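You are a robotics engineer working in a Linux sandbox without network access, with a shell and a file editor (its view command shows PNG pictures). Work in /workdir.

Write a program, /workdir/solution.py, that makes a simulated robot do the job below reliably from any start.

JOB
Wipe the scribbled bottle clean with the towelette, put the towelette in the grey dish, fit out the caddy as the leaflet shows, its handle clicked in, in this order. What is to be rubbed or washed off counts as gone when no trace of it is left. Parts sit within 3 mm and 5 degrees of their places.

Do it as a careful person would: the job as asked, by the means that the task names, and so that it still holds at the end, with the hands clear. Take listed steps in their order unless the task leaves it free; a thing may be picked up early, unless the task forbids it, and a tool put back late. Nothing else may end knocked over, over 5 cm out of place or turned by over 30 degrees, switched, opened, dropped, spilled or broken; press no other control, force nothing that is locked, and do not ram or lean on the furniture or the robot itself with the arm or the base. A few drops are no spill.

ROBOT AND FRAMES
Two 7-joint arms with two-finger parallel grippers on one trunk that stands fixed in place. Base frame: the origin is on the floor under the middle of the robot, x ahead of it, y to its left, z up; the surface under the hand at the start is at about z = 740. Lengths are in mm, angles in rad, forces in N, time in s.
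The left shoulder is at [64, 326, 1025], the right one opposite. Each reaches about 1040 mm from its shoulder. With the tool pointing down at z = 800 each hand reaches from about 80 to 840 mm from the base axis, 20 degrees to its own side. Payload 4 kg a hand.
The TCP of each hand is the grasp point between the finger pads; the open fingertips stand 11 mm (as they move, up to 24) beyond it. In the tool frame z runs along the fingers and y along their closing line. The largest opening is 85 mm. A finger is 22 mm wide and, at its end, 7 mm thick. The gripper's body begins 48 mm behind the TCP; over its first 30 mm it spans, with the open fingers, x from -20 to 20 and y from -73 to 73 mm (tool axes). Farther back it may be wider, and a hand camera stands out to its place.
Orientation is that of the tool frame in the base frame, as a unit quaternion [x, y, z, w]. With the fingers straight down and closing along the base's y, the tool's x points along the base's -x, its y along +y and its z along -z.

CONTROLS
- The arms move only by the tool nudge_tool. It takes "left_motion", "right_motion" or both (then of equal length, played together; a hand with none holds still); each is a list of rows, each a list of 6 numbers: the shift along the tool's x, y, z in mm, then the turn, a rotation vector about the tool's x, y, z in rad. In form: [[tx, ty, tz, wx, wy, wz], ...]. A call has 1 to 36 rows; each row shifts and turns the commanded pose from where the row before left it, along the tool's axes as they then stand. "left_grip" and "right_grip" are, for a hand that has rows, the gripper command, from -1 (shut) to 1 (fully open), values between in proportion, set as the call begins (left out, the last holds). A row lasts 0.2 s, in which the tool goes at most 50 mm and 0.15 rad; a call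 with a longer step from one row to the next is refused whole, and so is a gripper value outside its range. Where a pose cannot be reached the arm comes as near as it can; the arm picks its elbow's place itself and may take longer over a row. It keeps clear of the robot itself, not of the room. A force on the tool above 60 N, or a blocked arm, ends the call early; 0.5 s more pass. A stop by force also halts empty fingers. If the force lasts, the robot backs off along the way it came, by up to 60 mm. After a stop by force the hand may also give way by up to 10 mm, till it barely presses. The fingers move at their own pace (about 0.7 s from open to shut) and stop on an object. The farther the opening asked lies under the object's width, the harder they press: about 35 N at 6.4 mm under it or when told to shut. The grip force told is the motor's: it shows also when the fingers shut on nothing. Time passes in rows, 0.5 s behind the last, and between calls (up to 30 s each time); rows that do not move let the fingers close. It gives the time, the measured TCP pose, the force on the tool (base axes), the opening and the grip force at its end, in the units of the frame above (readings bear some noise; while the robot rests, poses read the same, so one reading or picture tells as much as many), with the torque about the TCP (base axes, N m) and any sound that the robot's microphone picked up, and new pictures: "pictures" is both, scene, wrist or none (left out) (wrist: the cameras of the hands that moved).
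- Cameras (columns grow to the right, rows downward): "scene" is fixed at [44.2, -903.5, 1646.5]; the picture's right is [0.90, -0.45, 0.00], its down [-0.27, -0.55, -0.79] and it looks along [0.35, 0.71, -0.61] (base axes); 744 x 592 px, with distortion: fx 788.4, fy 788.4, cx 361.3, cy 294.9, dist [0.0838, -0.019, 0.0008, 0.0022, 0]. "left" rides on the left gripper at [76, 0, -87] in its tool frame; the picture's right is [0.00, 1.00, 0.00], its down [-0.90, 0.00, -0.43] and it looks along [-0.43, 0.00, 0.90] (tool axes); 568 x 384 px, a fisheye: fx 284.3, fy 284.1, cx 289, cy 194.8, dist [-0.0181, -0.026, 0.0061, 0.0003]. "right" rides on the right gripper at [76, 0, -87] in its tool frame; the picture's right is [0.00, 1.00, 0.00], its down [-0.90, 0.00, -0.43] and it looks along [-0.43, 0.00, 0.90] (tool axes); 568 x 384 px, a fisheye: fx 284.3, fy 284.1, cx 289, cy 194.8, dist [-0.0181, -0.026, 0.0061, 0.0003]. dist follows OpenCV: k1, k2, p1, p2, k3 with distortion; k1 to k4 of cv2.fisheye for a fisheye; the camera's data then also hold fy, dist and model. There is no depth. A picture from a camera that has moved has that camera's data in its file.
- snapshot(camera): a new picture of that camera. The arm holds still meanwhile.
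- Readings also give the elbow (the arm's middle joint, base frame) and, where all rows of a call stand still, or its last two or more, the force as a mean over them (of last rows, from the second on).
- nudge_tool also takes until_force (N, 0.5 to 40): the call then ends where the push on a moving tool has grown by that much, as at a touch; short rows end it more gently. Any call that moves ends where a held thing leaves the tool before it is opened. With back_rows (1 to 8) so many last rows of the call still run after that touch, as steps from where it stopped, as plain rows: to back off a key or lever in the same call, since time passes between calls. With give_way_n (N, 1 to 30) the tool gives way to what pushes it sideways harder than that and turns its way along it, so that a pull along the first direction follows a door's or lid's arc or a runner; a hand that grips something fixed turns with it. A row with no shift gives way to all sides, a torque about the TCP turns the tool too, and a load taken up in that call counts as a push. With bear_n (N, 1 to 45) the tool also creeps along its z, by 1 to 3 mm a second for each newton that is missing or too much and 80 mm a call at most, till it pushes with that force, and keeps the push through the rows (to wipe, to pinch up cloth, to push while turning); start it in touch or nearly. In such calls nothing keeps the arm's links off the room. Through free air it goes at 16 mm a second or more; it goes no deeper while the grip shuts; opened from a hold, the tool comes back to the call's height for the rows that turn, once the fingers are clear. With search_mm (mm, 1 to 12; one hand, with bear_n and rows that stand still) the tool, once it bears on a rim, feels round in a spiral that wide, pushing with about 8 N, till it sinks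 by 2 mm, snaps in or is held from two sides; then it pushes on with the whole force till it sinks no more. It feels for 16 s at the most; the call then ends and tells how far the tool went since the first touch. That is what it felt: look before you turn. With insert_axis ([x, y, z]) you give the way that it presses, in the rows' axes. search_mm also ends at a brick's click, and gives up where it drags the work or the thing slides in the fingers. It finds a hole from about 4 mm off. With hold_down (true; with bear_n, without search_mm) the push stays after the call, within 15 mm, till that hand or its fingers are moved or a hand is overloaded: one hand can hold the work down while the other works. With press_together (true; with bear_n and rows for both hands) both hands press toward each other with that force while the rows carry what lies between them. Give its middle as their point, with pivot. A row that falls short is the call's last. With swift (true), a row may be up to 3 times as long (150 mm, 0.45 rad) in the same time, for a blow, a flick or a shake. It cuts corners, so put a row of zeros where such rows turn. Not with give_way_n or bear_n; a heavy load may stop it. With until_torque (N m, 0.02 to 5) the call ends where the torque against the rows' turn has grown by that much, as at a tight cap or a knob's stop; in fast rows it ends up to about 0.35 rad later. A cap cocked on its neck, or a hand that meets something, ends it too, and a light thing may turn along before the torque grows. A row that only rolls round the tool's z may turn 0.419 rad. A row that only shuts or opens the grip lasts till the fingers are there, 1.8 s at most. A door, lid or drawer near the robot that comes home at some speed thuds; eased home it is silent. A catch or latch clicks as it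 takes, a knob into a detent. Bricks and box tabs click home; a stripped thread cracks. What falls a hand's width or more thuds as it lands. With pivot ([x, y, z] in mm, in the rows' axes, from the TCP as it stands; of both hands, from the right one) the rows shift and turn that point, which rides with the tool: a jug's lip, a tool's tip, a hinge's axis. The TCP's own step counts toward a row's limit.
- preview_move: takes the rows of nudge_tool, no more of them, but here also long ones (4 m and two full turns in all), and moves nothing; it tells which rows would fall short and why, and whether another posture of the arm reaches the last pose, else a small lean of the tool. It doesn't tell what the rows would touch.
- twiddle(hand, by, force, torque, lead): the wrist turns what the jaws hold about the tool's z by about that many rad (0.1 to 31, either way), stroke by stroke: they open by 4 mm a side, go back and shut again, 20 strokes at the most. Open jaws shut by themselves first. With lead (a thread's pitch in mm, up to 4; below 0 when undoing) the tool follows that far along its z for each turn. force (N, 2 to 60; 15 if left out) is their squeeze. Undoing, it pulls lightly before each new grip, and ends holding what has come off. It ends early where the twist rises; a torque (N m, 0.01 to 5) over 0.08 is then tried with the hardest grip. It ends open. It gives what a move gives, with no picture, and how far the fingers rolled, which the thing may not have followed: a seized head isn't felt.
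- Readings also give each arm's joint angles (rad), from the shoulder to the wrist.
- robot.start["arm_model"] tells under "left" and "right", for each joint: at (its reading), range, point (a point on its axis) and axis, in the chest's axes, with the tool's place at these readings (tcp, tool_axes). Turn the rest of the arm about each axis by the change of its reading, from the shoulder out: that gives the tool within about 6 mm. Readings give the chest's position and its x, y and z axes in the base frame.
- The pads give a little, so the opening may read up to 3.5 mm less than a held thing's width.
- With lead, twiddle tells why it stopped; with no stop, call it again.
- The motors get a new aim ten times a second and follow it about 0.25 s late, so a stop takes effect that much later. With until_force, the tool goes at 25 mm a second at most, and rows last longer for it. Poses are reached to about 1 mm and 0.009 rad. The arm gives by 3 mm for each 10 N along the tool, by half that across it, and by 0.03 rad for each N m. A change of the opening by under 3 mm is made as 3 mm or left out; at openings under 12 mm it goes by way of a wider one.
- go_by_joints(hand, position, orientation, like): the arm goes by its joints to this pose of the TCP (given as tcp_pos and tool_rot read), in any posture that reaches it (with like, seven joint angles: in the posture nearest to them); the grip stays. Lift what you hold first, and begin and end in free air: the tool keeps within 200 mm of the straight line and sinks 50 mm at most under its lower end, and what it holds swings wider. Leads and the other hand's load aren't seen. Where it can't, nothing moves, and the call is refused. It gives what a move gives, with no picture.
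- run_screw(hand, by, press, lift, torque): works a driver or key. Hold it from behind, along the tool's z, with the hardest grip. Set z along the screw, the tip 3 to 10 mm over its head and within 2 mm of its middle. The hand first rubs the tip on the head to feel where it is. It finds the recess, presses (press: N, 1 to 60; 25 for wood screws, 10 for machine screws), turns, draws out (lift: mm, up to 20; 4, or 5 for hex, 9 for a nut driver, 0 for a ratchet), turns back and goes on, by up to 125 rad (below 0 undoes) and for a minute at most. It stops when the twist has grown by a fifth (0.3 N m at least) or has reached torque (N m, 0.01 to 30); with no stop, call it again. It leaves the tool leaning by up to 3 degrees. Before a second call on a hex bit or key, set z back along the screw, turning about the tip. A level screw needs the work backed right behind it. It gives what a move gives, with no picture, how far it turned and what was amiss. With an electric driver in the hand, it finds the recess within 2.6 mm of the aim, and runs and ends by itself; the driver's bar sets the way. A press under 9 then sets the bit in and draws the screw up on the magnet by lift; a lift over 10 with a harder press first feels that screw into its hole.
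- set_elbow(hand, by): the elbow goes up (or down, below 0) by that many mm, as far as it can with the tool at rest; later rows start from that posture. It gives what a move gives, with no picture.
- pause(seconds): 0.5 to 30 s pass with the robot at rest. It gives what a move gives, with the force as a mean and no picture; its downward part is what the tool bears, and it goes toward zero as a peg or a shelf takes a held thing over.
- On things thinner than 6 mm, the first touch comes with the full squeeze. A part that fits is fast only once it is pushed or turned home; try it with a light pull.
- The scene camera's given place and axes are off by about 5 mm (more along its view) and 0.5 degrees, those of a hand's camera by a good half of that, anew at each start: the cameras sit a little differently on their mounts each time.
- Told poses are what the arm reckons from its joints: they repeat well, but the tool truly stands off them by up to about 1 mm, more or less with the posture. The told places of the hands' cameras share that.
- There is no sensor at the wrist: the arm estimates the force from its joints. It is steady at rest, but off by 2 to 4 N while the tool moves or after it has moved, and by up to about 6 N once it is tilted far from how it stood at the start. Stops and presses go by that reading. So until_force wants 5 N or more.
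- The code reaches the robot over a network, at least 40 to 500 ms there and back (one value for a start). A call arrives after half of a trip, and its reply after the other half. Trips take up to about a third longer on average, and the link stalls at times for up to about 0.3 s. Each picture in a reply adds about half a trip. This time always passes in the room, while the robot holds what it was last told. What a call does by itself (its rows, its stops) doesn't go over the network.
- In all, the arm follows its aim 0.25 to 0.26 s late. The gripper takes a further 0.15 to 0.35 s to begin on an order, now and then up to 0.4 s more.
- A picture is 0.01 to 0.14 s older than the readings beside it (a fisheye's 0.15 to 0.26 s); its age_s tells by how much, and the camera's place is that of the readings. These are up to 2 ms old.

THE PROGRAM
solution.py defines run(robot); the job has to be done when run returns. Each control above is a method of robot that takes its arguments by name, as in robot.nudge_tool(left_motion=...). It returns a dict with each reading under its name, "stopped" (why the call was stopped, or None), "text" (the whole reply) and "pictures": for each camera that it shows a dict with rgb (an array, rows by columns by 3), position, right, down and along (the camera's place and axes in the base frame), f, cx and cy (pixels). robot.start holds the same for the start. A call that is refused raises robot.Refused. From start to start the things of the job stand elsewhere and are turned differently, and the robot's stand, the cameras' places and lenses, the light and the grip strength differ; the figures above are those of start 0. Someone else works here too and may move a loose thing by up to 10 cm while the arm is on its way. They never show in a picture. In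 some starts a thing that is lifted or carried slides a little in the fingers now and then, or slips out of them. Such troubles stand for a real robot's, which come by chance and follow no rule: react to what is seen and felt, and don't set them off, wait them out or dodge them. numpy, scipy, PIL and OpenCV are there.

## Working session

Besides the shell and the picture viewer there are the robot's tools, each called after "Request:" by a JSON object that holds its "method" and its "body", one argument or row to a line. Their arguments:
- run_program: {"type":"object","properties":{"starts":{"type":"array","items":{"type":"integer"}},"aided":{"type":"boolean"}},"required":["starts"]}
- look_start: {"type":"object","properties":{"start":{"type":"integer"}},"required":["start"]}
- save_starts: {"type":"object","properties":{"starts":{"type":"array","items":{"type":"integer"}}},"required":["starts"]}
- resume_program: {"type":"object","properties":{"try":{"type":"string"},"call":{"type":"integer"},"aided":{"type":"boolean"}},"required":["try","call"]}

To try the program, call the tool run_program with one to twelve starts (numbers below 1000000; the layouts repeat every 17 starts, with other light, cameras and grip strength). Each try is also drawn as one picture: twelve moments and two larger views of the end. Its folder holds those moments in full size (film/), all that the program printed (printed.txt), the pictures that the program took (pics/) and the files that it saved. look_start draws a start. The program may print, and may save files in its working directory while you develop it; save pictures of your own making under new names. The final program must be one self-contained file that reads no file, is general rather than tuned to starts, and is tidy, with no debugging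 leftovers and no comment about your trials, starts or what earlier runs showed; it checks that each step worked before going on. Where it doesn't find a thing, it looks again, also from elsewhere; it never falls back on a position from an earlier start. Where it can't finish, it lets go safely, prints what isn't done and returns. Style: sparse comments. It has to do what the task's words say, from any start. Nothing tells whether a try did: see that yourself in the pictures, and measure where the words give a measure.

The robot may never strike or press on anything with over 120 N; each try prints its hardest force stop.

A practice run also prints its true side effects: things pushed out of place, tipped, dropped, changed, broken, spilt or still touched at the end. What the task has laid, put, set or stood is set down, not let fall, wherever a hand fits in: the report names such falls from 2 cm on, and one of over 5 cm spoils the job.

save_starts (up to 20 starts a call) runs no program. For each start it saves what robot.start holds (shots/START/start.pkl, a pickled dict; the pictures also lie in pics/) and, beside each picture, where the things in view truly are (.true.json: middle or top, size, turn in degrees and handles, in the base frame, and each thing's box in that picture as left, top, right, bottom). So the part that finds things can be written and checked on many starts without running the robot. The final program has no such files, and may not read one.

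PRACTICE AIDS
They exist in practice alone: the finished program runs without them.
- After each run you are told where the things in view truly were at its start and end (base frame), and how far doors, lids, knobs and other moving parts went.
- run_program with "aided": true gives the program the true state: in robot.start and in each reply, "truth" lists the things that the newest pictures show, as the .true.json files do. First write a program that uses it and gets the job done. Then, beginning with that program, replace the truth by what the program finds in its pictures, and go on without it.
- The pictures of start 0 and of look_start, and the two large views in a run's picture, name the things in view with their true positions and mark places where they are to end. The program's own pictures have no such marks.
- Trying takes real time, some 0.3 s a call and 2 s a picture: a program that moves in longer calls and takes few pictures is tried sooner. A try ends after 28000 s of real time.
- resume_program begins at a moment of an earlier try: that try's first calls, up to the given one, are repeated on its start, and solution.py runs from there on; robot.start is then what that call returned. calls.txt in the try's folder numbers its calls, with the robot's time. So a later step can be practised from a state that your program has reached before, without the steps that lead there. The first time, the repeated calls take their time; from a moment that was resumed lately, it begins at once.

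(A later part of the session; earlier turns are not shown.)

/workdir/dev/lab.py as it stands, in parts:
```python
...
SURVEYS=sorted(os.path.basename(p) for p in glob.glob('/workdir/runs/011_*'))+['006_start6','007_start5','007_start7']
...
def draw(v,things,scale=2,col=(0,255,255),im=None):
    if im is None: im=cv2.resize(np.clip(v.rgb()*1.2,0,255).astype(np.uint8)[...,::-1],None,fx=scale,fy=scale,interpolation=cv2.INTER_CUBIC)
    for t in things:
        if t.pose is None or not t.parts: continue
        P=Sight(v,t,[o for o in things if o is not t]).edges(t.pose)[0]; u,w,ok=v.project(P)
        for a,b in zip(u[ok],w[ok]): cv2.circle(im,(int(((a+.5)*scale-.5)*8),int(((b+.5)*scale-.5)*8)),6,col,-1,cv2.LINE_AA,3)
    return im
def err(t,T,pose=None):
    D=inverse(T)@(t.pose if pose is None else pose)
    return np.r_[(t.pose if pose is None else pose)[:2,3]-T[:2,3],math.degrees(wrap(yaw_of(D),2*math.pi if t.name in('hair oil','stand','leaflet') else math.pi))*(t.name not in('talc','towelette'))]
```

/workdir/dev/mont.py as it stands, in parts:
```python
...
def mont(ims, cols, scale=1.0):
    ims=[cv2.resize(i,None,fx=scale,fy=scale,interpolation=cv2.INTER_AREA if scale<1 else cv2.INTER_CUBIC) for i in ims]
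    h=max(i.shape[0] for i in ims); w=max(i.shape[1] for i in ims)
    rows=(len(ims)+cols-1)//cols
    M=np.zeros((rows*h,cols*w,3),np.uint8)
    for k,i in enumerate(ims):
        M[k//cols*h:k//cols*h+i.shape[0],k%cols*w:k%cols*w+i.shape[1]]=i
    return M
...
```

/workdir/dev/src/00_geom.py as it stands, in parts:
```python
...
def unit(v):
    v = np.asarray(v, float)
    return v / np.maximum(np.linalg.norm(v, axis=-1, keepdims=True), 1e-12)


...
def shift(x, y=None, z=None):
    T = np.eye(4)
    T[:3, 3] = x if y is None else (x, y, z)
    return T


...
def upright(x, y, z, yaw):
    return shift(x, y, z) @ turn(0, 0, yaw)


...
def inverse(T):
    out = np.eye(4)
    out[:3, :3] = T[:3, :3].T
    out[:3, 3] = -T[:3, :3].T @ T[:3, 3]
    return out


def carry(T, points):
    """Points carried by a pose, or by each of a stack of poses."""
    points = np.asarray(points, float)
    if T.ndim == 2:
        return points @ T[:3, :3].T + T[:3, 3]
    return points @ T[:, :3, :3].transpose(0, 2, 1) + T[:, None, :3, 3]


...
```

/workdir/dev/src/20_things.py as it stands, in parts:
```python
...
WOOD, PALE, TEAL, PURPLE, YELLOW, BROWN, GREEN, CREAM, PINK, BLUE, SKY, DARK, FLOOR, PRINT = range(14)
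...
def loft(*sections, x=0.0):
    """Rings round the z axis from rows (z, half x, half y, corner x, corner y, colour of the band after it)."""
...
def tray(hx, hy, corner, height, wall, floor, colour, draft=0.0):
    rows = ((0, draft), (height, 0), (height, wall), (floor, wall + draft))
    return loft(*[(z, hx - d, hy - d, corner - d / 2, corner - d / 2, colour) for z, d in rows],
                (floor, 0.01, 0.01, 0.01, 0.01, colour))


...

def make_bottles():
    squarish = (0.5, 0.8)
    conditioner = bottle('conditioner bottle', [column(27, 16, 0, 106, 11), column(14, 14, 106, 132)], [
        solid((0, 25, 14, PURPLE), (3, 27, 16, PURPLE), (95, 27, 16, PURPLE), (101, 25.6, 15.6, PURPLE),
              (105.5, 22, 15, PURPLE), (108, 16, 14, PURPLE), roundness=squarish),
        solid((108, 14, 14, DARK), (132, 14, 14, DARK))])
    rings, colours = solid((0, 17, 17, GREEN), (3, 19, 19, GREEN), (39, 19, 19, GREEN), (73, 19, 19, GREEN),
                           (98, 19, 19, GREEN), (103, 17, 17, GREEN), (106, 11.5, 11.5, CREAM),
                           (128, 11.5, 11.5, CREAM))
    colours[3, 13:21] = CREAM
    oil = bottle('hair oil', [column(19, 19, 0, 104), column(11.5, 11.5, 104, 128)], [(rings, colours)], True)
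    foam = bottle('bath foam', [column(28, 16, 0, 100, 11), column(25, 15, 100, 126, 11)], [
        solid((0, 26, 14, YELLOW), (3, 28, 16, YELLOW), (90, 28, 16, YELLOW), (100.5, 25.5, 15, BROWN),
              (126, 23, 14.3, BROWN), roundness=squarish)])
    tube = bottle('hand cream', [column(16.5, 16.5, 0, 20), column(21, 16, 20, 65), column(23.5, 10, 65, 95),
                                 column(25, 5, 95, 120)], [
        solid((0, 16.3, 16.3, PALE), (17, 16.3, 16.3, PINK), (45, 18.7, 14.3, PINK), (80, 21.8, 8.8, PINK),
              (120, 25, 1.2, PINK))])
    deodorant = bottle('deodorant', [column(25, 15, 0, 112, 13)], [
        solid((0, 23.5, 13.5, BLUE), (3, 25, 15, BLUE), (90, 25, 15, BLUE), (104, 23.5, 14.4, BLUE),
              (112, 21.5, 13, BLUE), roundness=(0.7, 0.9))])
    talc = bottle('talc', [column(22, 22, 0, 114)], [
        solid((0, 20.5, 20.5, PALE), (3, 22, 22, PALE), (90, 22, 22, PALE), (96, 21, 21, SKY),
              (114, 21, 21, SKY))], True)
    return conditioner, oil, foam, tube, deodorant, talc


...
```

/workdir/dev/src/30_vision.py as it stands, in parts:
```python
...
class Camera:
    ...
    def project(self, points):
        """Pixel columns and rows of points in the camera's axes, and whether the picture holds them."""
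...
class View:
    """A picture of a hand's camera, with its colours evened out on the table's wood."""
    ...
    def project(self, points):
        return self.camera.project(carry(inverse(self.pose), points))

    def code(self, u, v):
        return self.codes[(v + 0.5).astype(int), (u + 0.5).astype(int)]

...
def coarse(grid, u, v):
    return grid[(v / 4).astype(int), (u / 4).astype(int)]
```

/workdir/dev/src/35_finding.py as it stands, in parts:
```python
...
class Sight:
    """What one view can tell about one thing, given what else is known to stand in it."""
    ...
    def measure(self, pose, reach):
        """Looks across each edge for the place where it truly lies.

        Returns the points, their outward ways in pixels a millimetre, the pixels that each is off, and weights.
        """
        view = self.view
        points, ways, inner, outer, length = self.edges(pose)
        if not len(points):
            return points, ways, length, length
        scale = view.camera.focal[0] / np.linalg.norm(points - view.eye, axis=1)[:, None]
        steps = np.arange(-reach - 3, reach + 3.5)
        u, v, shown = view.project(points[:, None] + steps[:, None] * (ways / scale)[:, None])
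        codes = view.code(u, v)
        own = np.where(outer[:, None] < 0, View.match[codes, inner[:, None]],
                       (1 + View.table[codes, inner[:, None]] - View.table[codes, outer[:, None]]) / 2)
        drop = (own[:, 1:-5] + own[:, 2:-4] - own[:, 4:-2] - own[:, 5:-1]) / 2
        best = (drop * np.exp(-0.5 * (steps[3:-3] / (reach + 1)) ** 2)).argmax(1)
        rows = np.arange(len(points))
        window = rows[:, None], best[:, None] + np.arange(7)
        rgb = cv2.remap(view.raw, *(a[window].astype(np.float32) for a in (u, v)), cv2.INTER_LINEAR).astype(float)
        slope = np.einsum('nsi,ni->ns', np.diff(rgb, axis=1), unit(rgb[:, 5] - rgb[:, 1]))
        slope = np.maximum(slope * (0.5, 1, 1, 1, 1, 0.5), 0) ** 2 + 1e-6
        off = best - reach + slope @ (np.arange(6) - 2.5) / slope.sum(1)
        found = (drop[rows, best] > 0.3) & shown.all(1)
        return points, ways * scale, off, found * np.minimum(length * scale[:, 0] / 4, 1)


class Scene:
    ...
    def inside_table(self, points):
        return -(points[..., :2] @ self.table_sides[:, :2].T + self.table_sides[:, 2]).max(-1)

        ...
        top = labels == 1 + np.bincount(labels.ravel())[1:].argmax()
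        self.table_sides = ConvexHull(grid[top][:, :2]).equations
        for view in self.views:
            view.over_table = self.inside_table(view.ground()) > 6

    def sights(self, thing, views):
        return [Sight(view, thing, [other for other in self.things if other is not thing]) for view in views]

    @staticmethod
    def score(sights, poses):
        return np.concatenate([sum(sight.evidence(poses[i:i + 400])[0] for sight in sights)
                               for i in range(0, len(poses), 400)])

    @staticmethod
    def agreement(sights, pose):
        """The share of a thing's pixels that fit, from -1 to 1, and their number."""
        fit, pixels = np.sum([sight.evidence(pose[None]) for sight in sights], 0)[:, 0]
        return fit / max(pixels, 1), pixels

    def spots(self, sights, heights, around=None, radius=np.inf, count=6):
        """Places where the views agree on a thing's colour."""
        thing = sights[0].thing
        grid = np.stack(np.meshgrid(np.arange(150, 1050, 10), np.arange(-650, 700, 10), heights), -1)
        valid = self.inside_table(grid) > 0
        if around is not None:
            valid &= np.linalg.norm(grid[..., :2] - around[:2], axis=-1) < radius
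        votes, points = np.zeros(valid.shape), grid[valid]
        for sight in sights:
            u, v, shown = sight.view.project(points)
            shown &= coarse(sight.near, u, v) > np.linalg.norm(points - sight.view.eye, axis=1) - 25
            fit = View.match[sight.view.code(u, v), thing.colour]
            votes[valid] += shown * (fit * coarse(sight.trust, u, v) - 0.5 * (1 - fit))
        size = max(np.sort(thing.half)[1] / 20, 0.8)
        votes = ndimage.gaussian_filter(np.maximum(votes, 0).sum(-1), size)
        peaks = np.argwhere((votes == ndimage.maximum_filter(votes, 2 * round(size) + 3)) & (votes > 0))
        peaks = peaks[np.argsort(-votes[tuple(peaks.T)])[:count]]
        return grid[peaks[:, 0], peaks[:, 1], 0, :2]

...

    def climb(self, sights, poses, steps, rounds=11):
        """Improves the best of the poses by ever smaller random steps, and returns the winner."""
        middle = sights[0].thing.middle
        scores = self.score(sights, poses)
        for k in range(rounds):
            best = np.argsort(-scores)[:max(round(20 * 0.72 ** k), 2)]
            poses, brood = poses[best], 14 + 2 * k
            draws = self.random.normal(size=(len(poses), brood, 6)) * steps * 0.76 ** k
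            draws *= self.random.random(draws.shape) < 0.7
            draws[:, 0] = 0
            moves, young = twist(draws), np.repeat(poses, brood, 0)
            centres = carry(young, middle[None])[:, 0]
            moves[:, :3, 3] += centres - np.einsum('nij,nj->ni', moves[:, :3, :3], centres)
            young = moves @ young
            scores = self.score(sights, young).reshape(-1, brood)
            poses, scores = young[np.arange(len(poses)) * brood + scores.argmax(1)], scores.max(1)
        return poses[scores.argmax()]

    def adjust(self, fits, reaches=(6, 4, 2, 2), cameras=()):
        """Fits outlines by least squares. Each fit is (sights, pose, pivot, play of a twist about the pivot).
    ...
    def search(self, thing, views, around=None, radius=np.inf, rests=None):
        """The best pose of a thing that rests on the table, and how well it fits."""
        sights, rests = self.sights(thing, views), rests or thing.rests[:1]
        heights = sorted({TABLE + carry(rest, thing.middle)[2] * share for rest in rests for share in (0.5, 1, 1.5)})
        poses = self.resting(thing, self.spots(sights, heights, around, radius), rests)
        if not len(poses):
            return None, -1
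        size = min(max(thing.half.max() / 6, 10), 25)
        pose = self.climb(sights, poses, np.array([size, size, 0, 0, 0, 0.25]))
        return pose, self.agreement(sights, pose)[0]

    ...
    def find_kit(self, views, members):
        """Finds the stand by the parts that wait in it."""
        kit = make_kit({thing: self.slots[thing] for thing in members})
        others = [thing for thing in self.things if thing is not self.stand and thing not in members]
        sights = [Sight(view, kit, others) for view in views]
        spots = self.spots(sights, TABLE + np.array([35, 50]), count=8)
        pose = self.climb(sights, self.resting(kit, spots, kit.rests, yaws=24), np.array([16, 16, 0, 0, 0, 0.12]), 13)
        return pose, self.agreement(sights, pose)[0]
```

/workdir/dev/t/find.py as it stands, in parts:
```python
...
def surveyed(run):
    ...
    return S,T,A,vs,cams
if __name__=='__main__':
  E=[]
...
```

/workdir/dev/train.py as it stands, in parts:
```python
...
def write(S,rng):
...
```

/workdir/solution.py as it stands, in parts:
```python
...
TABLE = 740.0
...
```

View /tmp/a.png

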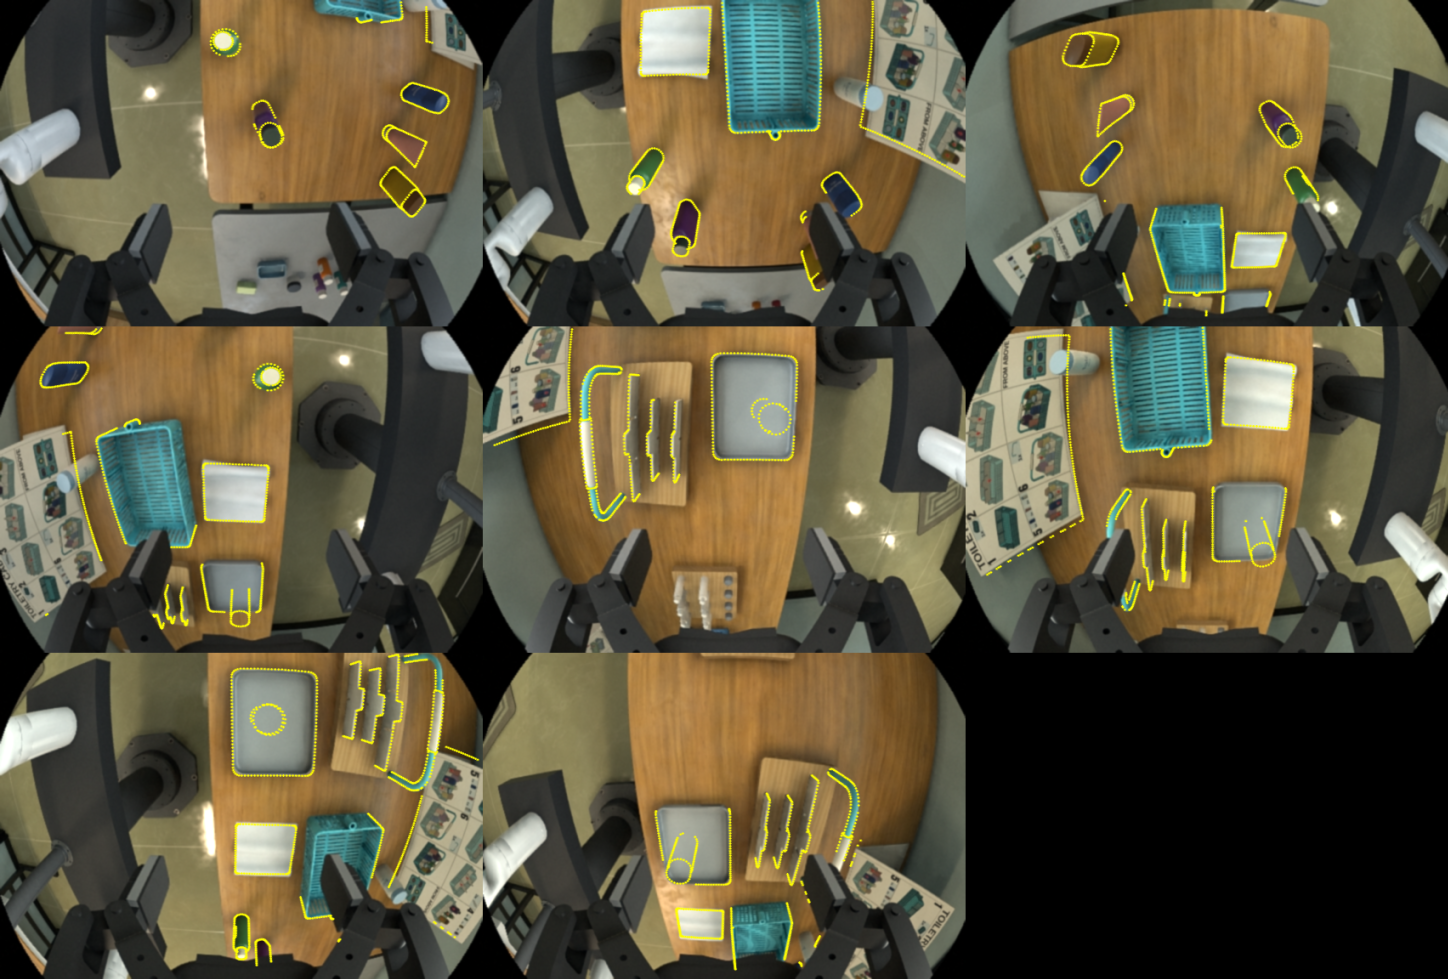

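```bash
cd /workdir/dev && python3 - <<'E'
s=open('src/35_finding.py').read()
a=s.index("    def spots(self"); b=s.index("    @staticmethod\n    def resting")
s=s[:a]+'''    def spots(self, sights, probes, size, around=None, radius=np.inf, count=8):
        """Places over which the views agree with the probes, each a height and a colour."""
        heights, colours = np.array(probes).T
        grid = np.stack(np.meshgrid(np.arange(150, 1050, 8), np.arange(-650, 700, 8), heights), -1)
        valid = self.inside_table(grid[:, :, 0]) > 0
        if around is not None:
            valid &= np.linalg.norm(grid[:, :, 0, :2] - around[:2], axis=-1) < radius
        votes, points = np.zeros(valid.shape), grid[valid]
        for sight in sights:
            u, v, shown = sight.view.project(points)
            shown &= coarse(sight.near, u, v) > np.linalg.norm(points - sight.view.eye, axis=-1) - 25
            fit = View.match[sight.view.code(u, v), colours.astype(int)]
            votes[valid] += (shown * (fit * coarse(sight.trust, u, v) - 0.4 * (1 - fit))).sum(1)
        votes = ndimage.gaussian_filter(np.maximum(votes, 0), max(size / 16, 0.8))
        peaks = np.argwhere((votes == ndimage.maximum_filter(votes, 2 * round(size / 16) + 3)) & (votes > 0))
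        peaks = peaks[np.argsort(-votes[tuple(peaks.T)])[:count]]
        return grid[peaks[:, 0], peaks[:, 1], 0, :2]

'''+s[b:]
a=s.index("    @staticmethod\n    def resting"); b=s.index("    def climb")
s=s[:a]+'''    @staticmethod
    def resting(spots, rest, middle, yaws=12):
        """Poses of a thing at rest, with a point of it over each spot."""
        rest = shift(*-carry(rest, middle)[:2], 0) @ rest
        return np.array([upright(x, y, TABLE, 2 * math.pi * k / yaws) @ rest
                         for x, y in spots for k in range(yaws)]).reshape(-1, 4, 4)

'''+s[b:]
a=s.index("        sights, rests = self.sights(thing, views), rests"); b=s.index("        if not len(poses):\n            return None, -1")
s=s[:a]+'''        sights, poses = self.sights(thing, views), []
        for rest in rests or thing.rests[:1]:
            points = carry(rest, thing.points)
            axis = carry(rest, thing.middle) * np.c_[np.ones((4, 2)), (0.25, 0.8, 1.4, 1.95)]
            colours = thing.colours[np.linalg.norm(points - axis[:, None], axis=-1).argmin(1)]
            spots = self.spots(sights, np.c_[TABLE + axis[:, 2], colours], np.sort(thing.half)[1], around, radius)
            poses.append(self.resting(spots, rest, thing.middle))
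        poses = np.concatenate(poses)
'''+s[b:]
a=s.index("        spots = self.spots(sights, TABLE + np.array([35, 50])")
s=s[:a]+'''        sleeve = carry(self.slots[self.handle], (0, 0, 130))
        poses = self.resting(self.spots(sights, [(TABLE + sleeve[2], PALE)], 24, count=12), np.eye(4), sleeve, 48)
        if self.stand.pose is not None:
            poses = np.concatenate([poses, [self.stand.pose]])
        if not len(poses):
            return None, -1
        pose = self.climb(sights, poses, np.array([12, 12, 0, 0, 0, 0.08]), 13)
        return pose, self.agreement(sights, pose)[0]
'''
open('src/35_finding.py','w').write(s)
E
python3 t/find.py | cut -c1-200
```

```text
011_start17 3 agree 0.96 0.87 0.97 0.79 0.45 0.59 0.61 0.64 0.78 0.77 cam [-1.2  2.8  2.2  0.   0.2 -0.3] [-0.3 -0.5  0.4  0.1 -0.2  0. ]
    leafl[-9.6,16.0,-0.7] hair[-0.3,0.1,14.1]
011_start18 3 agree 0.95 0.86 0.98 0.72 0.63 0.59 0.59 0.59 0.67 0.74 cam [ 2.   2.6 -2.3  0.3 -0.1 -0.2] [ 0.7 -0.3 -2.8 -0.3 -0.4  0.2]
    hair[-0.6,-0.1,-38.1]
011_start19 3 agree 0.93 0.88 0.98 0.82 0.46 0.68 0.60 0.64 0.62 0.70 cam [-1.2 -2.3 -0.7 -0.2 -0.3 -0.1] [ 0.1 -3.2  3.7 -0.2 -0.  -0.4]
    stand[3.2,-1.0,0.7]
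011_start20 3 agree 0.95 0.91 0.98 0.79 0.60 0.71 0.51 0.71 0.70 0.74 cam [ 0.8 -1.4 -0.2 -0.1  0.2 -0.3] [-2.7  2.1  3.9  0.1  0.3 -0.1]
    leafl[-1.3,13.2,1.5]
011_start21 3 agree 0.95 0.83 0.99 0.81 0.53 0.59 0.59 0.42 0.78 0.76 cam [ 0.8 -0.7 -2.6 -0.2 -0.  -0. ] [ 2.9  1.5  0.8 -0.1 -0.1  0.3]
    
011_start25 3 agree 0.95 0.89 0.99 0.81 0.49 0.49 0.70 0.76 0.79 0.65 cam [-1.7 -1.   0.6 -0.3  0.  -0.1] [ 1.8  0.2  1.3  0.  -0.1 -0.2]
    leafl[4.3,18.5,2.2]
011_start26 3 agree 0.94 0.86 0.96 0.81 0.57 0.43 0.51 0.48 0.72 0.68 cam [ 3.6 -0.4  0.2 -0.1  0.1  0.1] [ 3.2 -3.1  1.4 -0.4  0.  -0. ]
    leafl[-3.7,13.2,-0.6] hair[-1.5,0.3,17.3] bath[-1.7,1.2,7.8]
011_start27 3 agree 0.94 0.83 0.99 0.63 0.52 0.69 0.64 0.78 0.81 0.20 cam [-1.8 -0.8 -0.8 -0.   0.1  0.1] [ 1.5  0.1 -4.3  0.1  0.2  0.3]
    stand[-0.9,-3.2,0.5]
011_start28 3 agree 0.93 0.89 0.98 0.71 0.62 0.31 0.65 0.72 0.68 0.78 cam [ 3.6 -0.7  0.2 -0.3 -0.2  0.5] [ 2.4 -2.3  8.2 -0.4 -0.1 -0.1]
    stand[4.6,-0.6,-0.0] hair[0.2,-0.7,14.3]
011_start29 3 agree 0.92 0.84 0.96 0.31 0.54 0.33 0.51 0.57 0.51 0.63 cam [ 0.3 -2.6 -3.7  0.   0.1 -0.3] [ 4.5 -0.7 -4.  -0.2  0.2  0.1]
    stand[-4.2,-3.2,2.2]
011_start30 4 agree 0.87 0.82 0.96 0.48 0.55 0.42 0.61 0.58 0.72 0.68 cam [ 0.4  3.2 -1.1 -0.1 -0.1  0.4] [-0.4 -5.4 -6.3  0.   0.5 -0. ]
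    stand[-1.5,-10.0,1.1] hair[0.8,-0.4,14.7]
011_start31 3 agree 0.95 0.89 0.99 0.76 0.55 0.56 0.49 0.72 0.67 0.67 cam [ 0.3  1.3  2.   0.1  0.2 -0.3] [ 0.3  2.5  0.1 -0.  -0.1  0.2]
    leafl[0.2,14.2,1.4]
006_start6 3 agree 0.95 0.87 0.95 0.78 0.58 0.52 0.61 0.64 0.76 0.66 cam [ 0.3  1.  -5.4 -0.2  0.4 -0.3] [ 0.2 -0.2 -1.1 -0.3 -0.1  0. ]
    hair[1.5,-0.0,49.8]
007_start5 3 agree 0.96 0.88 0.97 0.76 0.62 0.55 0.54 0.68 0.75 0.74 cam [ 0.2  0.3  2.  -0.1 -0.   0.1] [-2.5  1.  -4.1 -0.   0.2  0.4]
    leafl[-5.5,16.0,-1.6] hair[-0.8,-0.5,8.8]
007_start7 3 agree 0.93 0.86 0.98 0.76 0.61 0.62 0.55 0.67 0.74 0.76 cam [ 0.2  1.1 -1.8 -0.1 -0.   0.1] [-1.3  0.2  0.8 -0.1 -0.1  0.2]
    
leaflet mean [-1.9  10.79  0.83] sd [4.17 6.66 2.01] max [ 9.61 18.54  5.35]
caddy mean [-0.13  0.08 -0.05] sd [0.79 0.6  0.27] max [1.82 1.3  0.53]
dish mean [ 0.13 -0.08  0.02] sd [1.07 0.57 0.11] max [2.31 1.11 0.18]
stand mean [ 0.04 -1.23  0.39] sd [2.09 2.82 0.66] max [4.61 9.98 2.18]
towelette mean [0.5  5.72 0.  ] sd [3.09 2.63 0.  ] max [ 5.61 10.17  0.  ]
handle mean [ 0.38 -0.2   0.08] sd [0.71 0.94 0.34] max [1.53 2.45 0.63]
long divider mean [ 0.56 -0.08  0.05] sd [0.76 0.69 0.32] max [2.06 1.47 0.53]
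first short divider mean [ 0.55 -0.2   0.04] sd [1.02 0.77 0.33] max [2.24 1.33 0.61]
second short divider mean [ 0.24 -0.29  0.04] sd [1.19 0.83 0.3 ] max [2.17 2.16 0.57]
conditioner bottle mean [-0.19 -0.16 -0.56] sd [0.91 0.7  2.57] max [1.9  1.51 5.79]
hair oil mean [-0.42 -0.04  6.6 ] sd [ 0.88  0.41 17.01] max [ 1.84  0.7  49.76]
bath foam mean [-0.32  0.01 -0.42] sd [0.75 0.68 3.21] max [1.69 1.69 7.8 ]
hand cream mean [ 0.1  -0.07  0.36] sd [0.85 0.62 0.88] max [2.25 1.14 1.97]
deodorant mean [-0.34 -0.02  0.26] sd [0.89 0.65 3.19] max [1.96 1.45 5.78]
talc mean [0.19 0.16 0.  ] sd [0.82 0.62 0.  ] max [1.62 1.26 0.  ]
```

```bash
cd /workdir/dev && cat > t/shape.py <<'E'
import sys; sys.path.insert(0,'/workdir/dev'); sys.path.insert(0,'/workdir/dev/t')
from find import *
data=[]
for run in SURVEYS:
    S,T,A,vs,cams=surveyed(run); data.append((S,T,vs))
def test(i,make,label):
    E=[];R=[]
    for S,T,vs in data:
        old=S.bottles[i]; t=make(); others=[o for o in S.things if o is not old]
        sights=[Sight(v,t,others) for v in vs]
        p=S.adjust([(sights,old.pose,old.pose,STANDING)],(3,2,2,2))[0]; E.append(err(t,T[t.name],p))
        for s in sights:
            P,W,off,w=s.measure(p,2); k=w>0
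            R.append(np.c_[carry(inverse(p),P[k]),unit(W[k]@p[:3,:3]),off[k]/np.linalg.norm(W[k],axis=1)])
    E=np.array(E); R=np.vstack(R)
    az=np.degrees(np.arctan2(np.abs(R[:,4]),np.abs(R[:,3]))); side=np.abs(R[:,5])<.75; body=(R[:,2]>6)&(R[:,2]<90)&side
    print(label,'sd',E.std(0),'res',np.abs(R[:,6]).mean().round(3),'by az',[round(float(np.median(R[body&(az>=a)&(az<a+18),6])),1) for a in range(0,90,18)],
      'top',[round(float(np.median(R[(R[:,2]>108)&(az>=a)&(az<a+30),6])),1) for a in range(0,90,30)],'foot',np.median(R[R[:,2]<4,6]).round(1))
if __name__=='__main__':
  src=open('src/20_things.py').read()
  for r in ((.5,.8),(.6,1),(.8,1),(1,1)):
    g=dict(globals()); exec(src.replace('squarish = (0.5, 0.8)',f'squarish = {r}').replace('roundness=(0.7, 0.9)',f'roundness={r}'),g)
    for i in (0,2,4): test(i,lambda:g['make_bottles']()[i],f'{i} {r}')
  for i in (1,3,5): test(i,lambda:make_bottles()[i],f'{i}')
  S,T,vs=data[9]; cv2.imwrite('/tmp/a.png',mont([draw(v,S.things,1.4) for v in vs[4:]],2,1))
E
python3 t/shape.py 2>&1 | grep -v -i warn | sort
```

```text
0 (0.5, 0.8) sd [0.98 0.71 2.55] res 0.947 by az [-0.8, -0.5, -0.4, -0.9, -1.1] top [-0.8, -0.9, -0.8] foot -0.6
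0 (0.6, 1) sd [0.98 0.78 1.47] res 0.904 by az [-0.3, 0.4, 0.5, -0.1, -0.9] top [-0.9, -1.0, -0.8] foot -0.2
0 (0.8, 1) sd [1.02 0.88 2.43] res 1.023 by az [-0.4, 0.7, 1.1, 0.6, -0.4] top [-0.8, -1.0, -0.8] foot 0.2
0 (1, 1) sd [1.04 0.97 5.58] res 1.149 by az [-0.3, 0.8, 1.2, 1.0, 0.0] top [-0.8, -1.0, -0.8] foot 0.3
1 sd [ 0.97  0.43 14.09] res 0.746 by az [-0.6, -0.6, -0.4, -0.4, -0.5] top [-0.1, -0.1, -0.0] foot -0.6
2 (0.5, 0.8) sd [0.8  0.66 3.13] res 1.087 by az [-0.6, -0.3, -0.7, -0.4, -0.4] top [-1.0, -1.3, -1.2] foot -0.4
2 (0.6, 1) sd [0.72 0.64 1.3 ] res 0.876 by az [-0.1, 0.5, 0.4, 0.2, -0.2] top [-0.6, -0.7, -0.8] foot 0.0
2 (0.8, 1) sd [0.69 0.62 0.81] res 0.914 by az [-0.1, 0.7, 1.2, 1.1, 0.2] top [-0.4, 0.1, -0.4] foot 0.4
2 (1, 1) sd [0.71 0.59 2.02] res 1.034 by az [-0.1, 0.8, 1.8, 1.3, 0.6] top [-0.2, 0.5, -0.0] foot 0.7
3 sd [0.88 0.61 0.92] res 0.832 by az [-0.8, -0.4, -0.4, 0.1, 0.1] top [-0.6, -0.3, -0.1] foot 0.1
4 (0.5, 0.8) sd [1.3  0.85 7.25] res 1.365 by az [-0.9, -1.0, -1.3, -1.5, -1.3] top [-1.3, -1.7, -1.0] foot -1.4
4 (0.6, 1) sd [1.02 0.67 3.95] res 0.933 by az [-0.6, -0.3, -0.6, -1.0, -1.4] top [-0.7, -0.8, -0.5] foot -1.0
4 (0.8, 1) sd [0.87 0.62 1.14] res 0.66 by az [-0.5, -0.1, -0.2, -0.5, -1.1] top [-0.6, -0.2, -0.2] foot -0.6
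4 (1, 1) sd [0.8  0.6  0.96] res 0.599 by az [-0.5, -0.0, 0.1, 0.2, -0.6] top [-0.6, 0.2, 0.2] foot -0.2
5 sd [0.87 0.63 0.  ] res 0.917 by az [0.2, 0.1, 0.2, 0.2, 0.2] top [-1.1, -1.2, -1.2] foot -0.2
```

View /tmp/a.png

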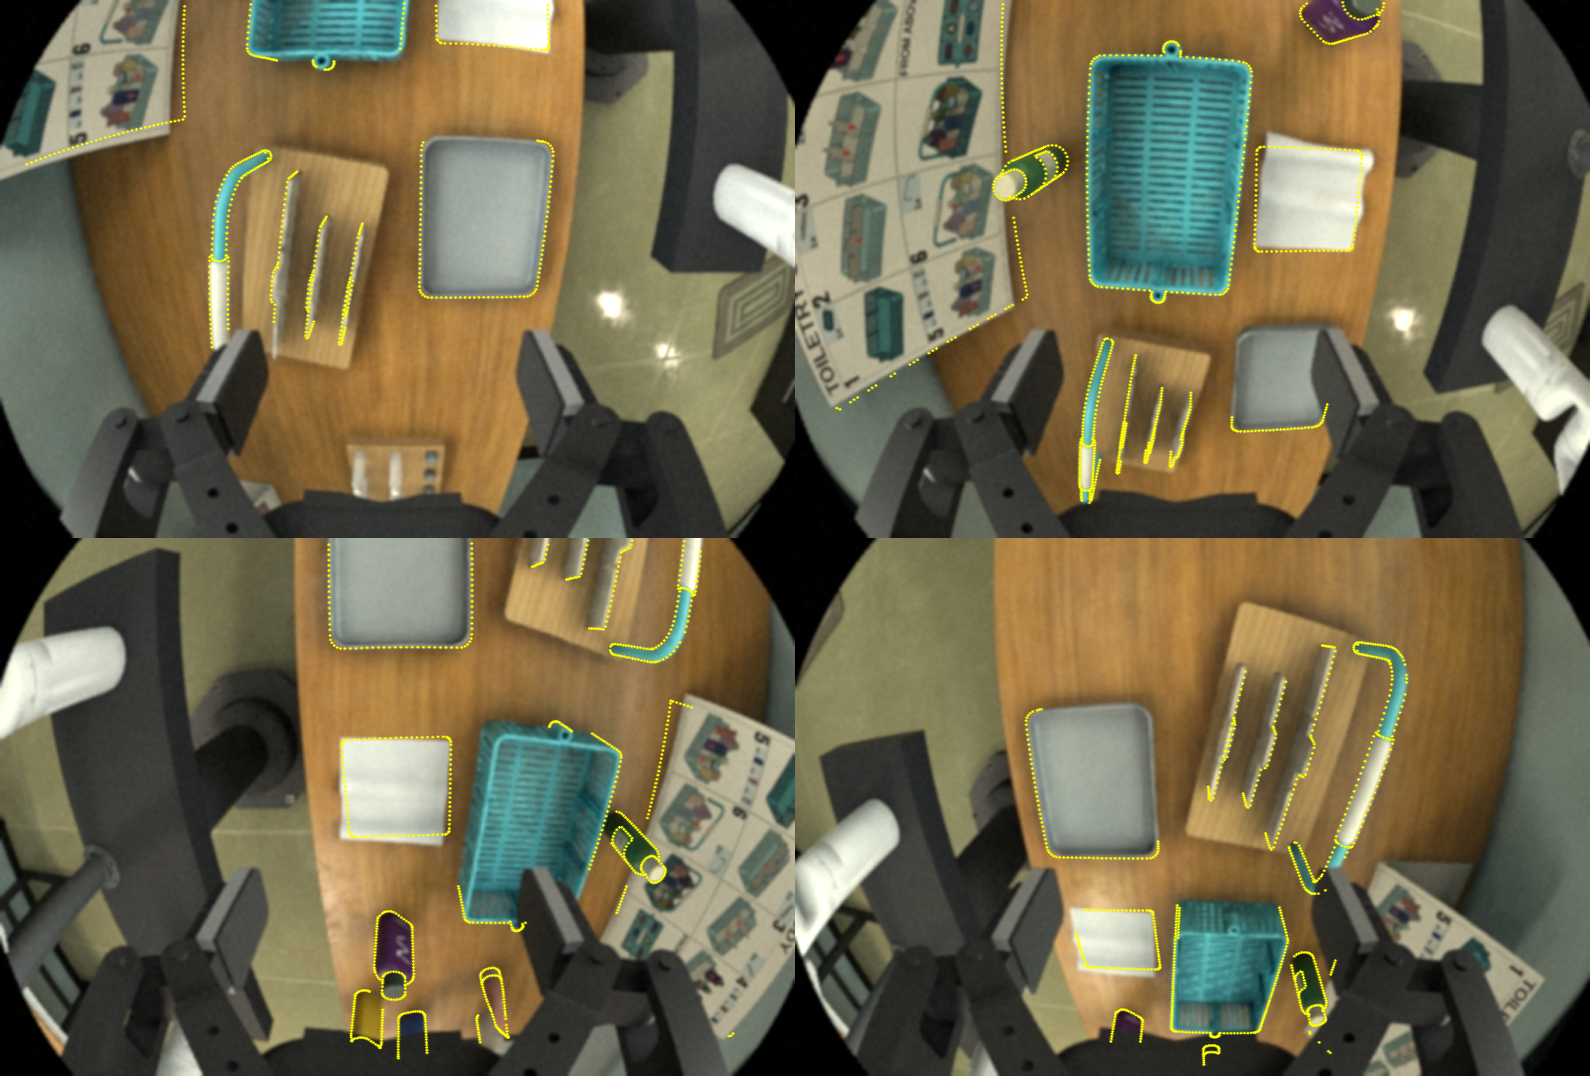

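```bash
cd /workdir/dev && python3 - <<'E'
s=open('src/20_things.py').read()
s=s.replace("squarish = (0.5, 0.8)","squarish = (0.68, 0.98)").replace("(112, 21.5, 13, BLUE), roundness=(0.7, 0.9))","(112, 21.5, 13, BLUE))")
s=s.replace("""    return loft(*[(z, hx - d, hy - d, corner - d / 2, corner - d / 2, colour) for z, d in rows],
                (floor, 0.01, 0.01, 0.01, 0.01, colour))""","""    walls = [(z, hx - d, hy - d, corner - d / 2, corner - d / 2, colour) for z, d in rows]
    return loft((0, *[0.01] * 4, colour), *walls, (floor, *[0.01] * 4, colour))""")
open('src/20_things.py','w').write(s)
s=open('src/35_finding.py').read()
s=s.replace("cv2.INTER_LINEAR).astype(float)","cv2.INTER_LINEAR) ** 2.0")
open('src/35_finding.py','w').write(s)
E
cat > t/shape2.py <<'E'
import sys; sys.path.insert(0,'/workdir/dev'); sys.path.insert(0,'/workdir/dev/t')
from shape import *
for i in range(6): test(i,lambda:make_bottles()[i],f'{i}')
import matplotlib; matplotlib.use('agg'); import matplotlib.pyplot as plt
fig,ax=plt.subplots(3,4,figsize=(20,12)); ax=ax.ravel()
for a,k in zip(ax,(1,2,5,6,7,9,10,11,12,13,14)):
    R=[]
    for S,T,vs in data:
        t=S.things[k]
        for s in S.sights(t,vs):
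            P,W,off,w=s.measure(t.pose,3); m=w>0
            R.append(np.c_[carry(inverse(t.pose),P[m]),unit(W[m]@t.pose[:3,:3]),off[m]/np.linalg.norm(W[m],axis=1)])
    R=np.vstack(R); key=np.c_[np.round(np.abs(R[:,0])/5)*5,np.round(R[:,2]/4)*4]
    U,inv,n=np.unique(key,axis=0,return_inverse=True,return_counts=True); med=np.array([np.median(R[inv==j,6]) for j in range(len(U))])
    a.scatter(*U[n>6].T,c=med[n>6],vmin=-2,vmax=2,cmap='bwr',s=90,edgecolors='k',linewidths=.3); a.set_title(t.name)
    if k in(1,2):
        for z0,z1 in((-1,3),(15,90)):
            m=(R[:,2]>z0)&(R[:,2]<z1); print(t.name,z0,'ends',np.median(R[m&(np.abs(R[:,3])>np.abs(R[:,4]))&(np.abs(R[:,1])>12),6]).round(2),'sides',np.median(R[m&(np.abs(R[:,3])<np.abs(R[:,4]))&(np.abs(R[:,1])>12),6]).round(2),m.sum())
plt.tight_layout(); plt.savefig('/tmp/a.png',dpi=70)
E
python3 t/shape2.py 2>&1 | tail -12
```

```text
0 sd [0.95 0.87 1.88] res 0.982 by az [-0.0, 0.9, 0.9, 0.5, -0.5] top [-0.6, -0.8, -0.7] foot 0.2
1 sd [ 0.9   0.43 16.06] res 0.716 by az [-0.3, -0.3, -0.1, -0.2, -0.2] top [-0.4, -0.4, -0.3] foot -0.2
2 sd [0.69 0.64 0.69] res 0.89 by az [0.1, 0.7, 1.0, 0.6, -0.1] top [-0.4, -0.4, -0.6] foot 0.2
3 sd [0.9  0.54 0.95] res 0.835 by az [-0.7, -0.5, -0.4, 0.0, 0.2] top [-0.7, -0.3, -0.3] foot -0.1
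4 sd [0.68 0.56 1.81] res 0.584 by az [-0.1, 0.2, 0.4, 0.3, -0.3] top [-0.6, 0.2, 0.1] foot -0.1
5 sd [0.91 0.73 0.  ] res 1.008 by az [-0.1, -0.0, -0.0, -0.1, -0.0] top [-1.5, -1.6, -1.5] foot -0.4
Traceback (most recent call last):
  File "/workdir/dev/t/shape2.py", line 4, in <module>
    import matplotlib; matplotlib.use('agg'); import matplotlib.pyplot as plt
    ^^^^^^^^^^^^^^^^^
ModuleNotFoundError: No module named 'matplotlib'
```

View /tmp/a.png

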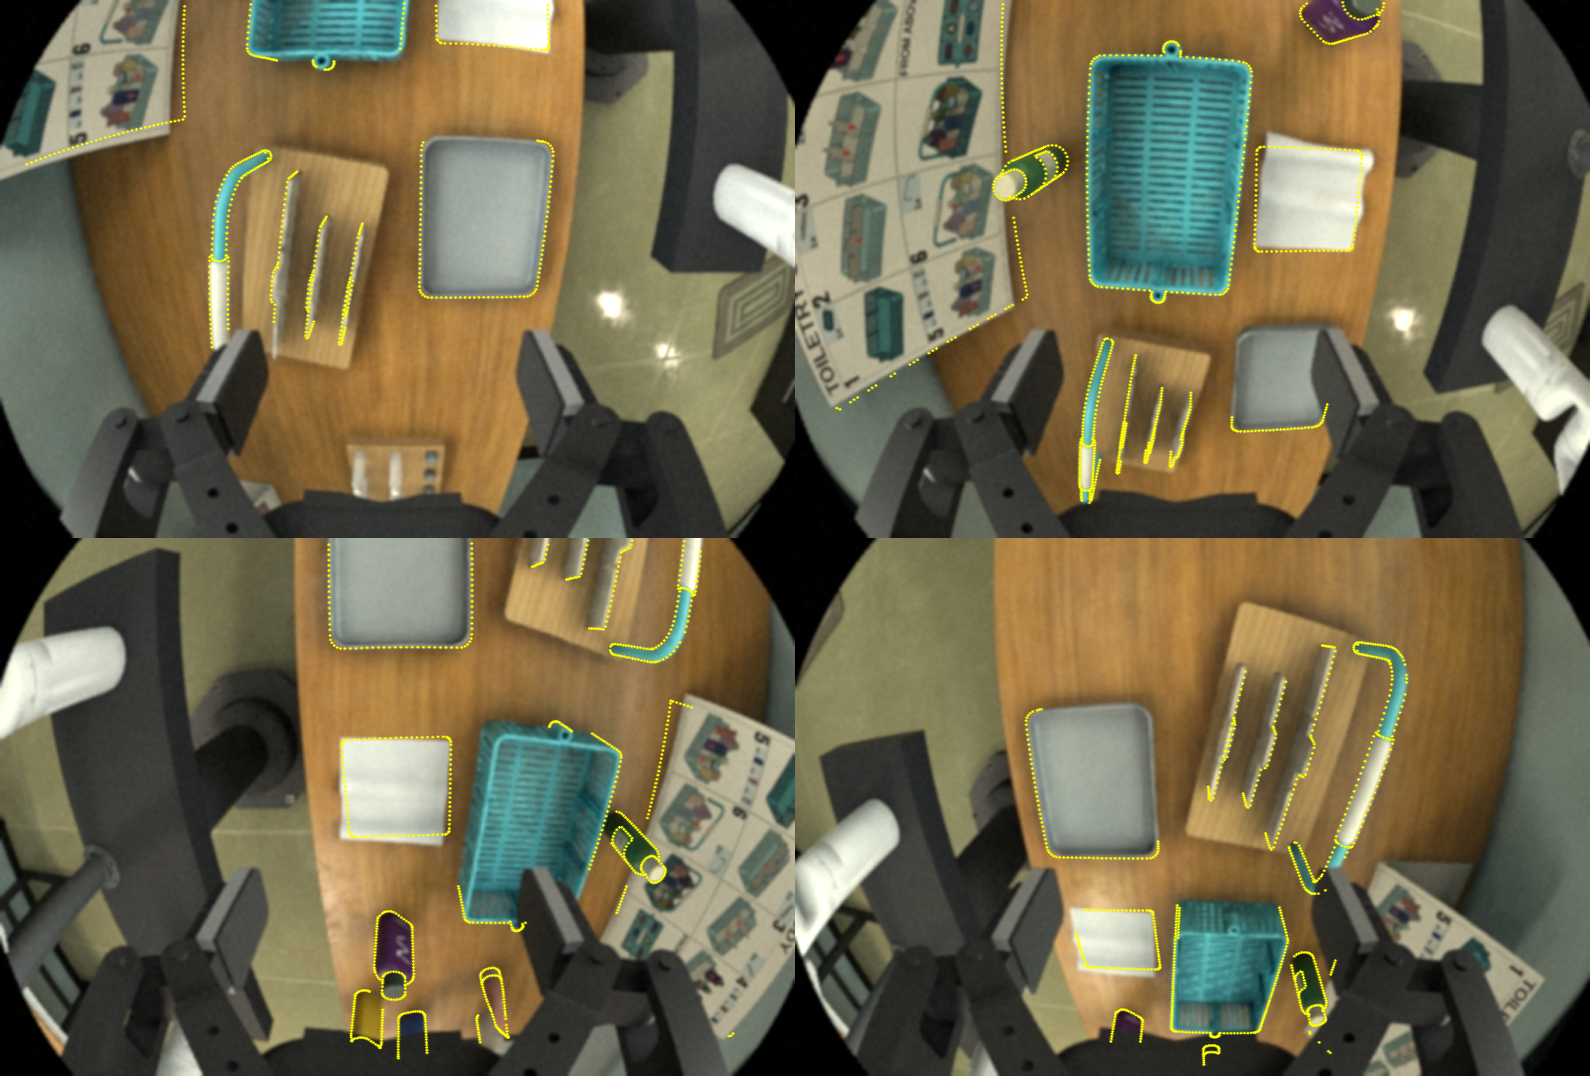

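```bash
cd /workdir/dev && cat > t/shape2.py <<'E'
import sys; sys.path.insert(0,'/workdir/dev'); sys.path.insert(0,'/workdir/dev/t')
from shape import *
for k in (1,2,5,6,7,9,10,11,12,13,14):
    R=[]
    for S,T,vs in data:
        t=S.things[k]
        for s in S.sights(t,vs):
            P,W,off,w=s.measure(t.pose,4); m=w>0
            R.append(np.c_[carry(inverse(t.pose),P[m]),unit(W[m]@t.pose[:3,:3]),off[m]/np.linalg.norm(W[m],axis=1)])
    R=np.vstack(R); H=t.half[2]*2; zs=sorted(set([-1,2,*np.arange(15,H-8,15),H-8,H-1.5,H+1]))
    print(t.name)
    for name,sel in (('x',np.abs(R[:,3])>1.3*np.abs(R[:,4])),('y',np.abs(R[:,3])*1.3<np.abs(R[:,4]))):
        o=[]
        for a,b in zip(zs,zs[1:]):
            m=sel&(R[:,2]>=a)&(R[:,2]<b)
            if m.sum()>20: o.append(f'{max(a,0):.0f}:{np.median(R[m,6]):+.1f}')
        print('   ',name,*o)
E
python3 t/shape2.py 2>&1 | tail -40
```

```text
caddy
    x 0:-1.0 2:+0.3 15:-1.3 30:-0.9 45:-0.9 60:-0.5 62:-0.3 68:-0.3
    y 0:-0.6 2:+2.1 15:-0.6 30:-0.8 45:-0.5 60:-0.5 62:+0.3 68:+0.2
dish
    x 0:-0.9 2:-0.9 20:-0.6
    y 0:-0.5 2:-0.8 14:-1.6 20:-0.2
handle
    x 15:+0.3 30:-0.3 45:-0.6 60:-0.6 75:-0.7 90:-0.5 105:+0.6 120:+0.4 131:-2.1 138:-2.2
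    y 15:+0.2 30:-0.6 45:-0.7 60:-0.7 75:-0.7 90:-0.7 105:-1.0 120:-0.6 131:-0.7
long divider
    x 15:+0.7 30:-0.1 45:-0.8 60:-0.1 68:-0.2 74:-1.0
    y 15:+0.0 30:-0.1 45:+0.1 60:+0.3 68:+0.1 74:+0.1
first short divider
    x 15:+1.4 30:-0.1 45:-0.7 68:-0.1 74:-0.7
    y 15:+0.5 30:+0.1 45:+0.3 60:+0.3 68:+0.2 74:+0.1
conditioner bottle
    x 0:+1.1 2:+0.1 15:+0.5 30:+0.7 45:+0.7 60:+0.7 75:+0.8 90:+0.9 105:-0.7 120:+0.0 124:-0.2 130:-0.9
    y 0:+0.7 2:-0.5 15:-0.2 30:+0.0 45:-0.1 60:+0.0 75:+0.4 90:+0.3 105:-0.4 120:-0.3 124:-0.2 130:-0.9
hair oil
    x 0:+0.6 2:-0.6 15:-0.6 30:-0.4 45:-0.3 60:-0.2 75:-0.2 90:-0.3 105:-0.2 120:-0.2 126:-0.4
    y 0:+0.5 2:-0.5 15:-0.4 30:-0.4 45:-0.2 60:+0.4 75:-0.2 90:+0.1 105:-0.3 120:-0.4 126:-0.4
bath foam
    x 0:+0.9 2:+0.1 15:+0.5 30:+0.7 45:+0.6 60:+0.4 75:+0.5 90:-0.2 105:+0.5 118:-0.1 124:-0.8
    y 0:+1.3 2:-0.2 15:+0.3 30:+0.4 45:+0.1 60:+0.6 75:+0.4 90:-1.1 105:-0.2 118:-0.4 124:-0.8
hand cream
    x 0:-0.1 2:+0.2 15:-0.8 30:-0.6 45:-0.8 60:-0.6 75:-0.4 90:-0.1 105:+0.0 112:-0.5 118:-2.8
    y 0:-0.1 2:-0.3 15:-0.7 30:+0.4 45:+0.5 60:+0.3 75:+0.0 90:-0.3 105:-0.4 112:+0.1 118:-0.3
deodorant
    x 0:-0.1 2:-0.6 15:-0.1 30:+0.0 45:+0.2 60:-0.1 75:+0.2 90:+0.3 104:-0.4 110:-0.7
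    y 0:+0.4 2:-0.4 15:-0.2 30:+0.0 45:-0.2 60:-0.1 75:+0.0 90:+0.1 104:+0.2 110:+0.2
talc
    x 0:+0.1 2:-0.5 15:-0.1 30:+0.1 45:-0.1 60:+0.0 75:+0.0 90:-1.6 106:-1.4 112:-1.5
    y 0:-0.3 2:-0.5 15:-0.1 30:-0.0 45:-0.1 60:-0.0 75:-0.0 90:-1.5 106:-1.2 112:-1.6
```

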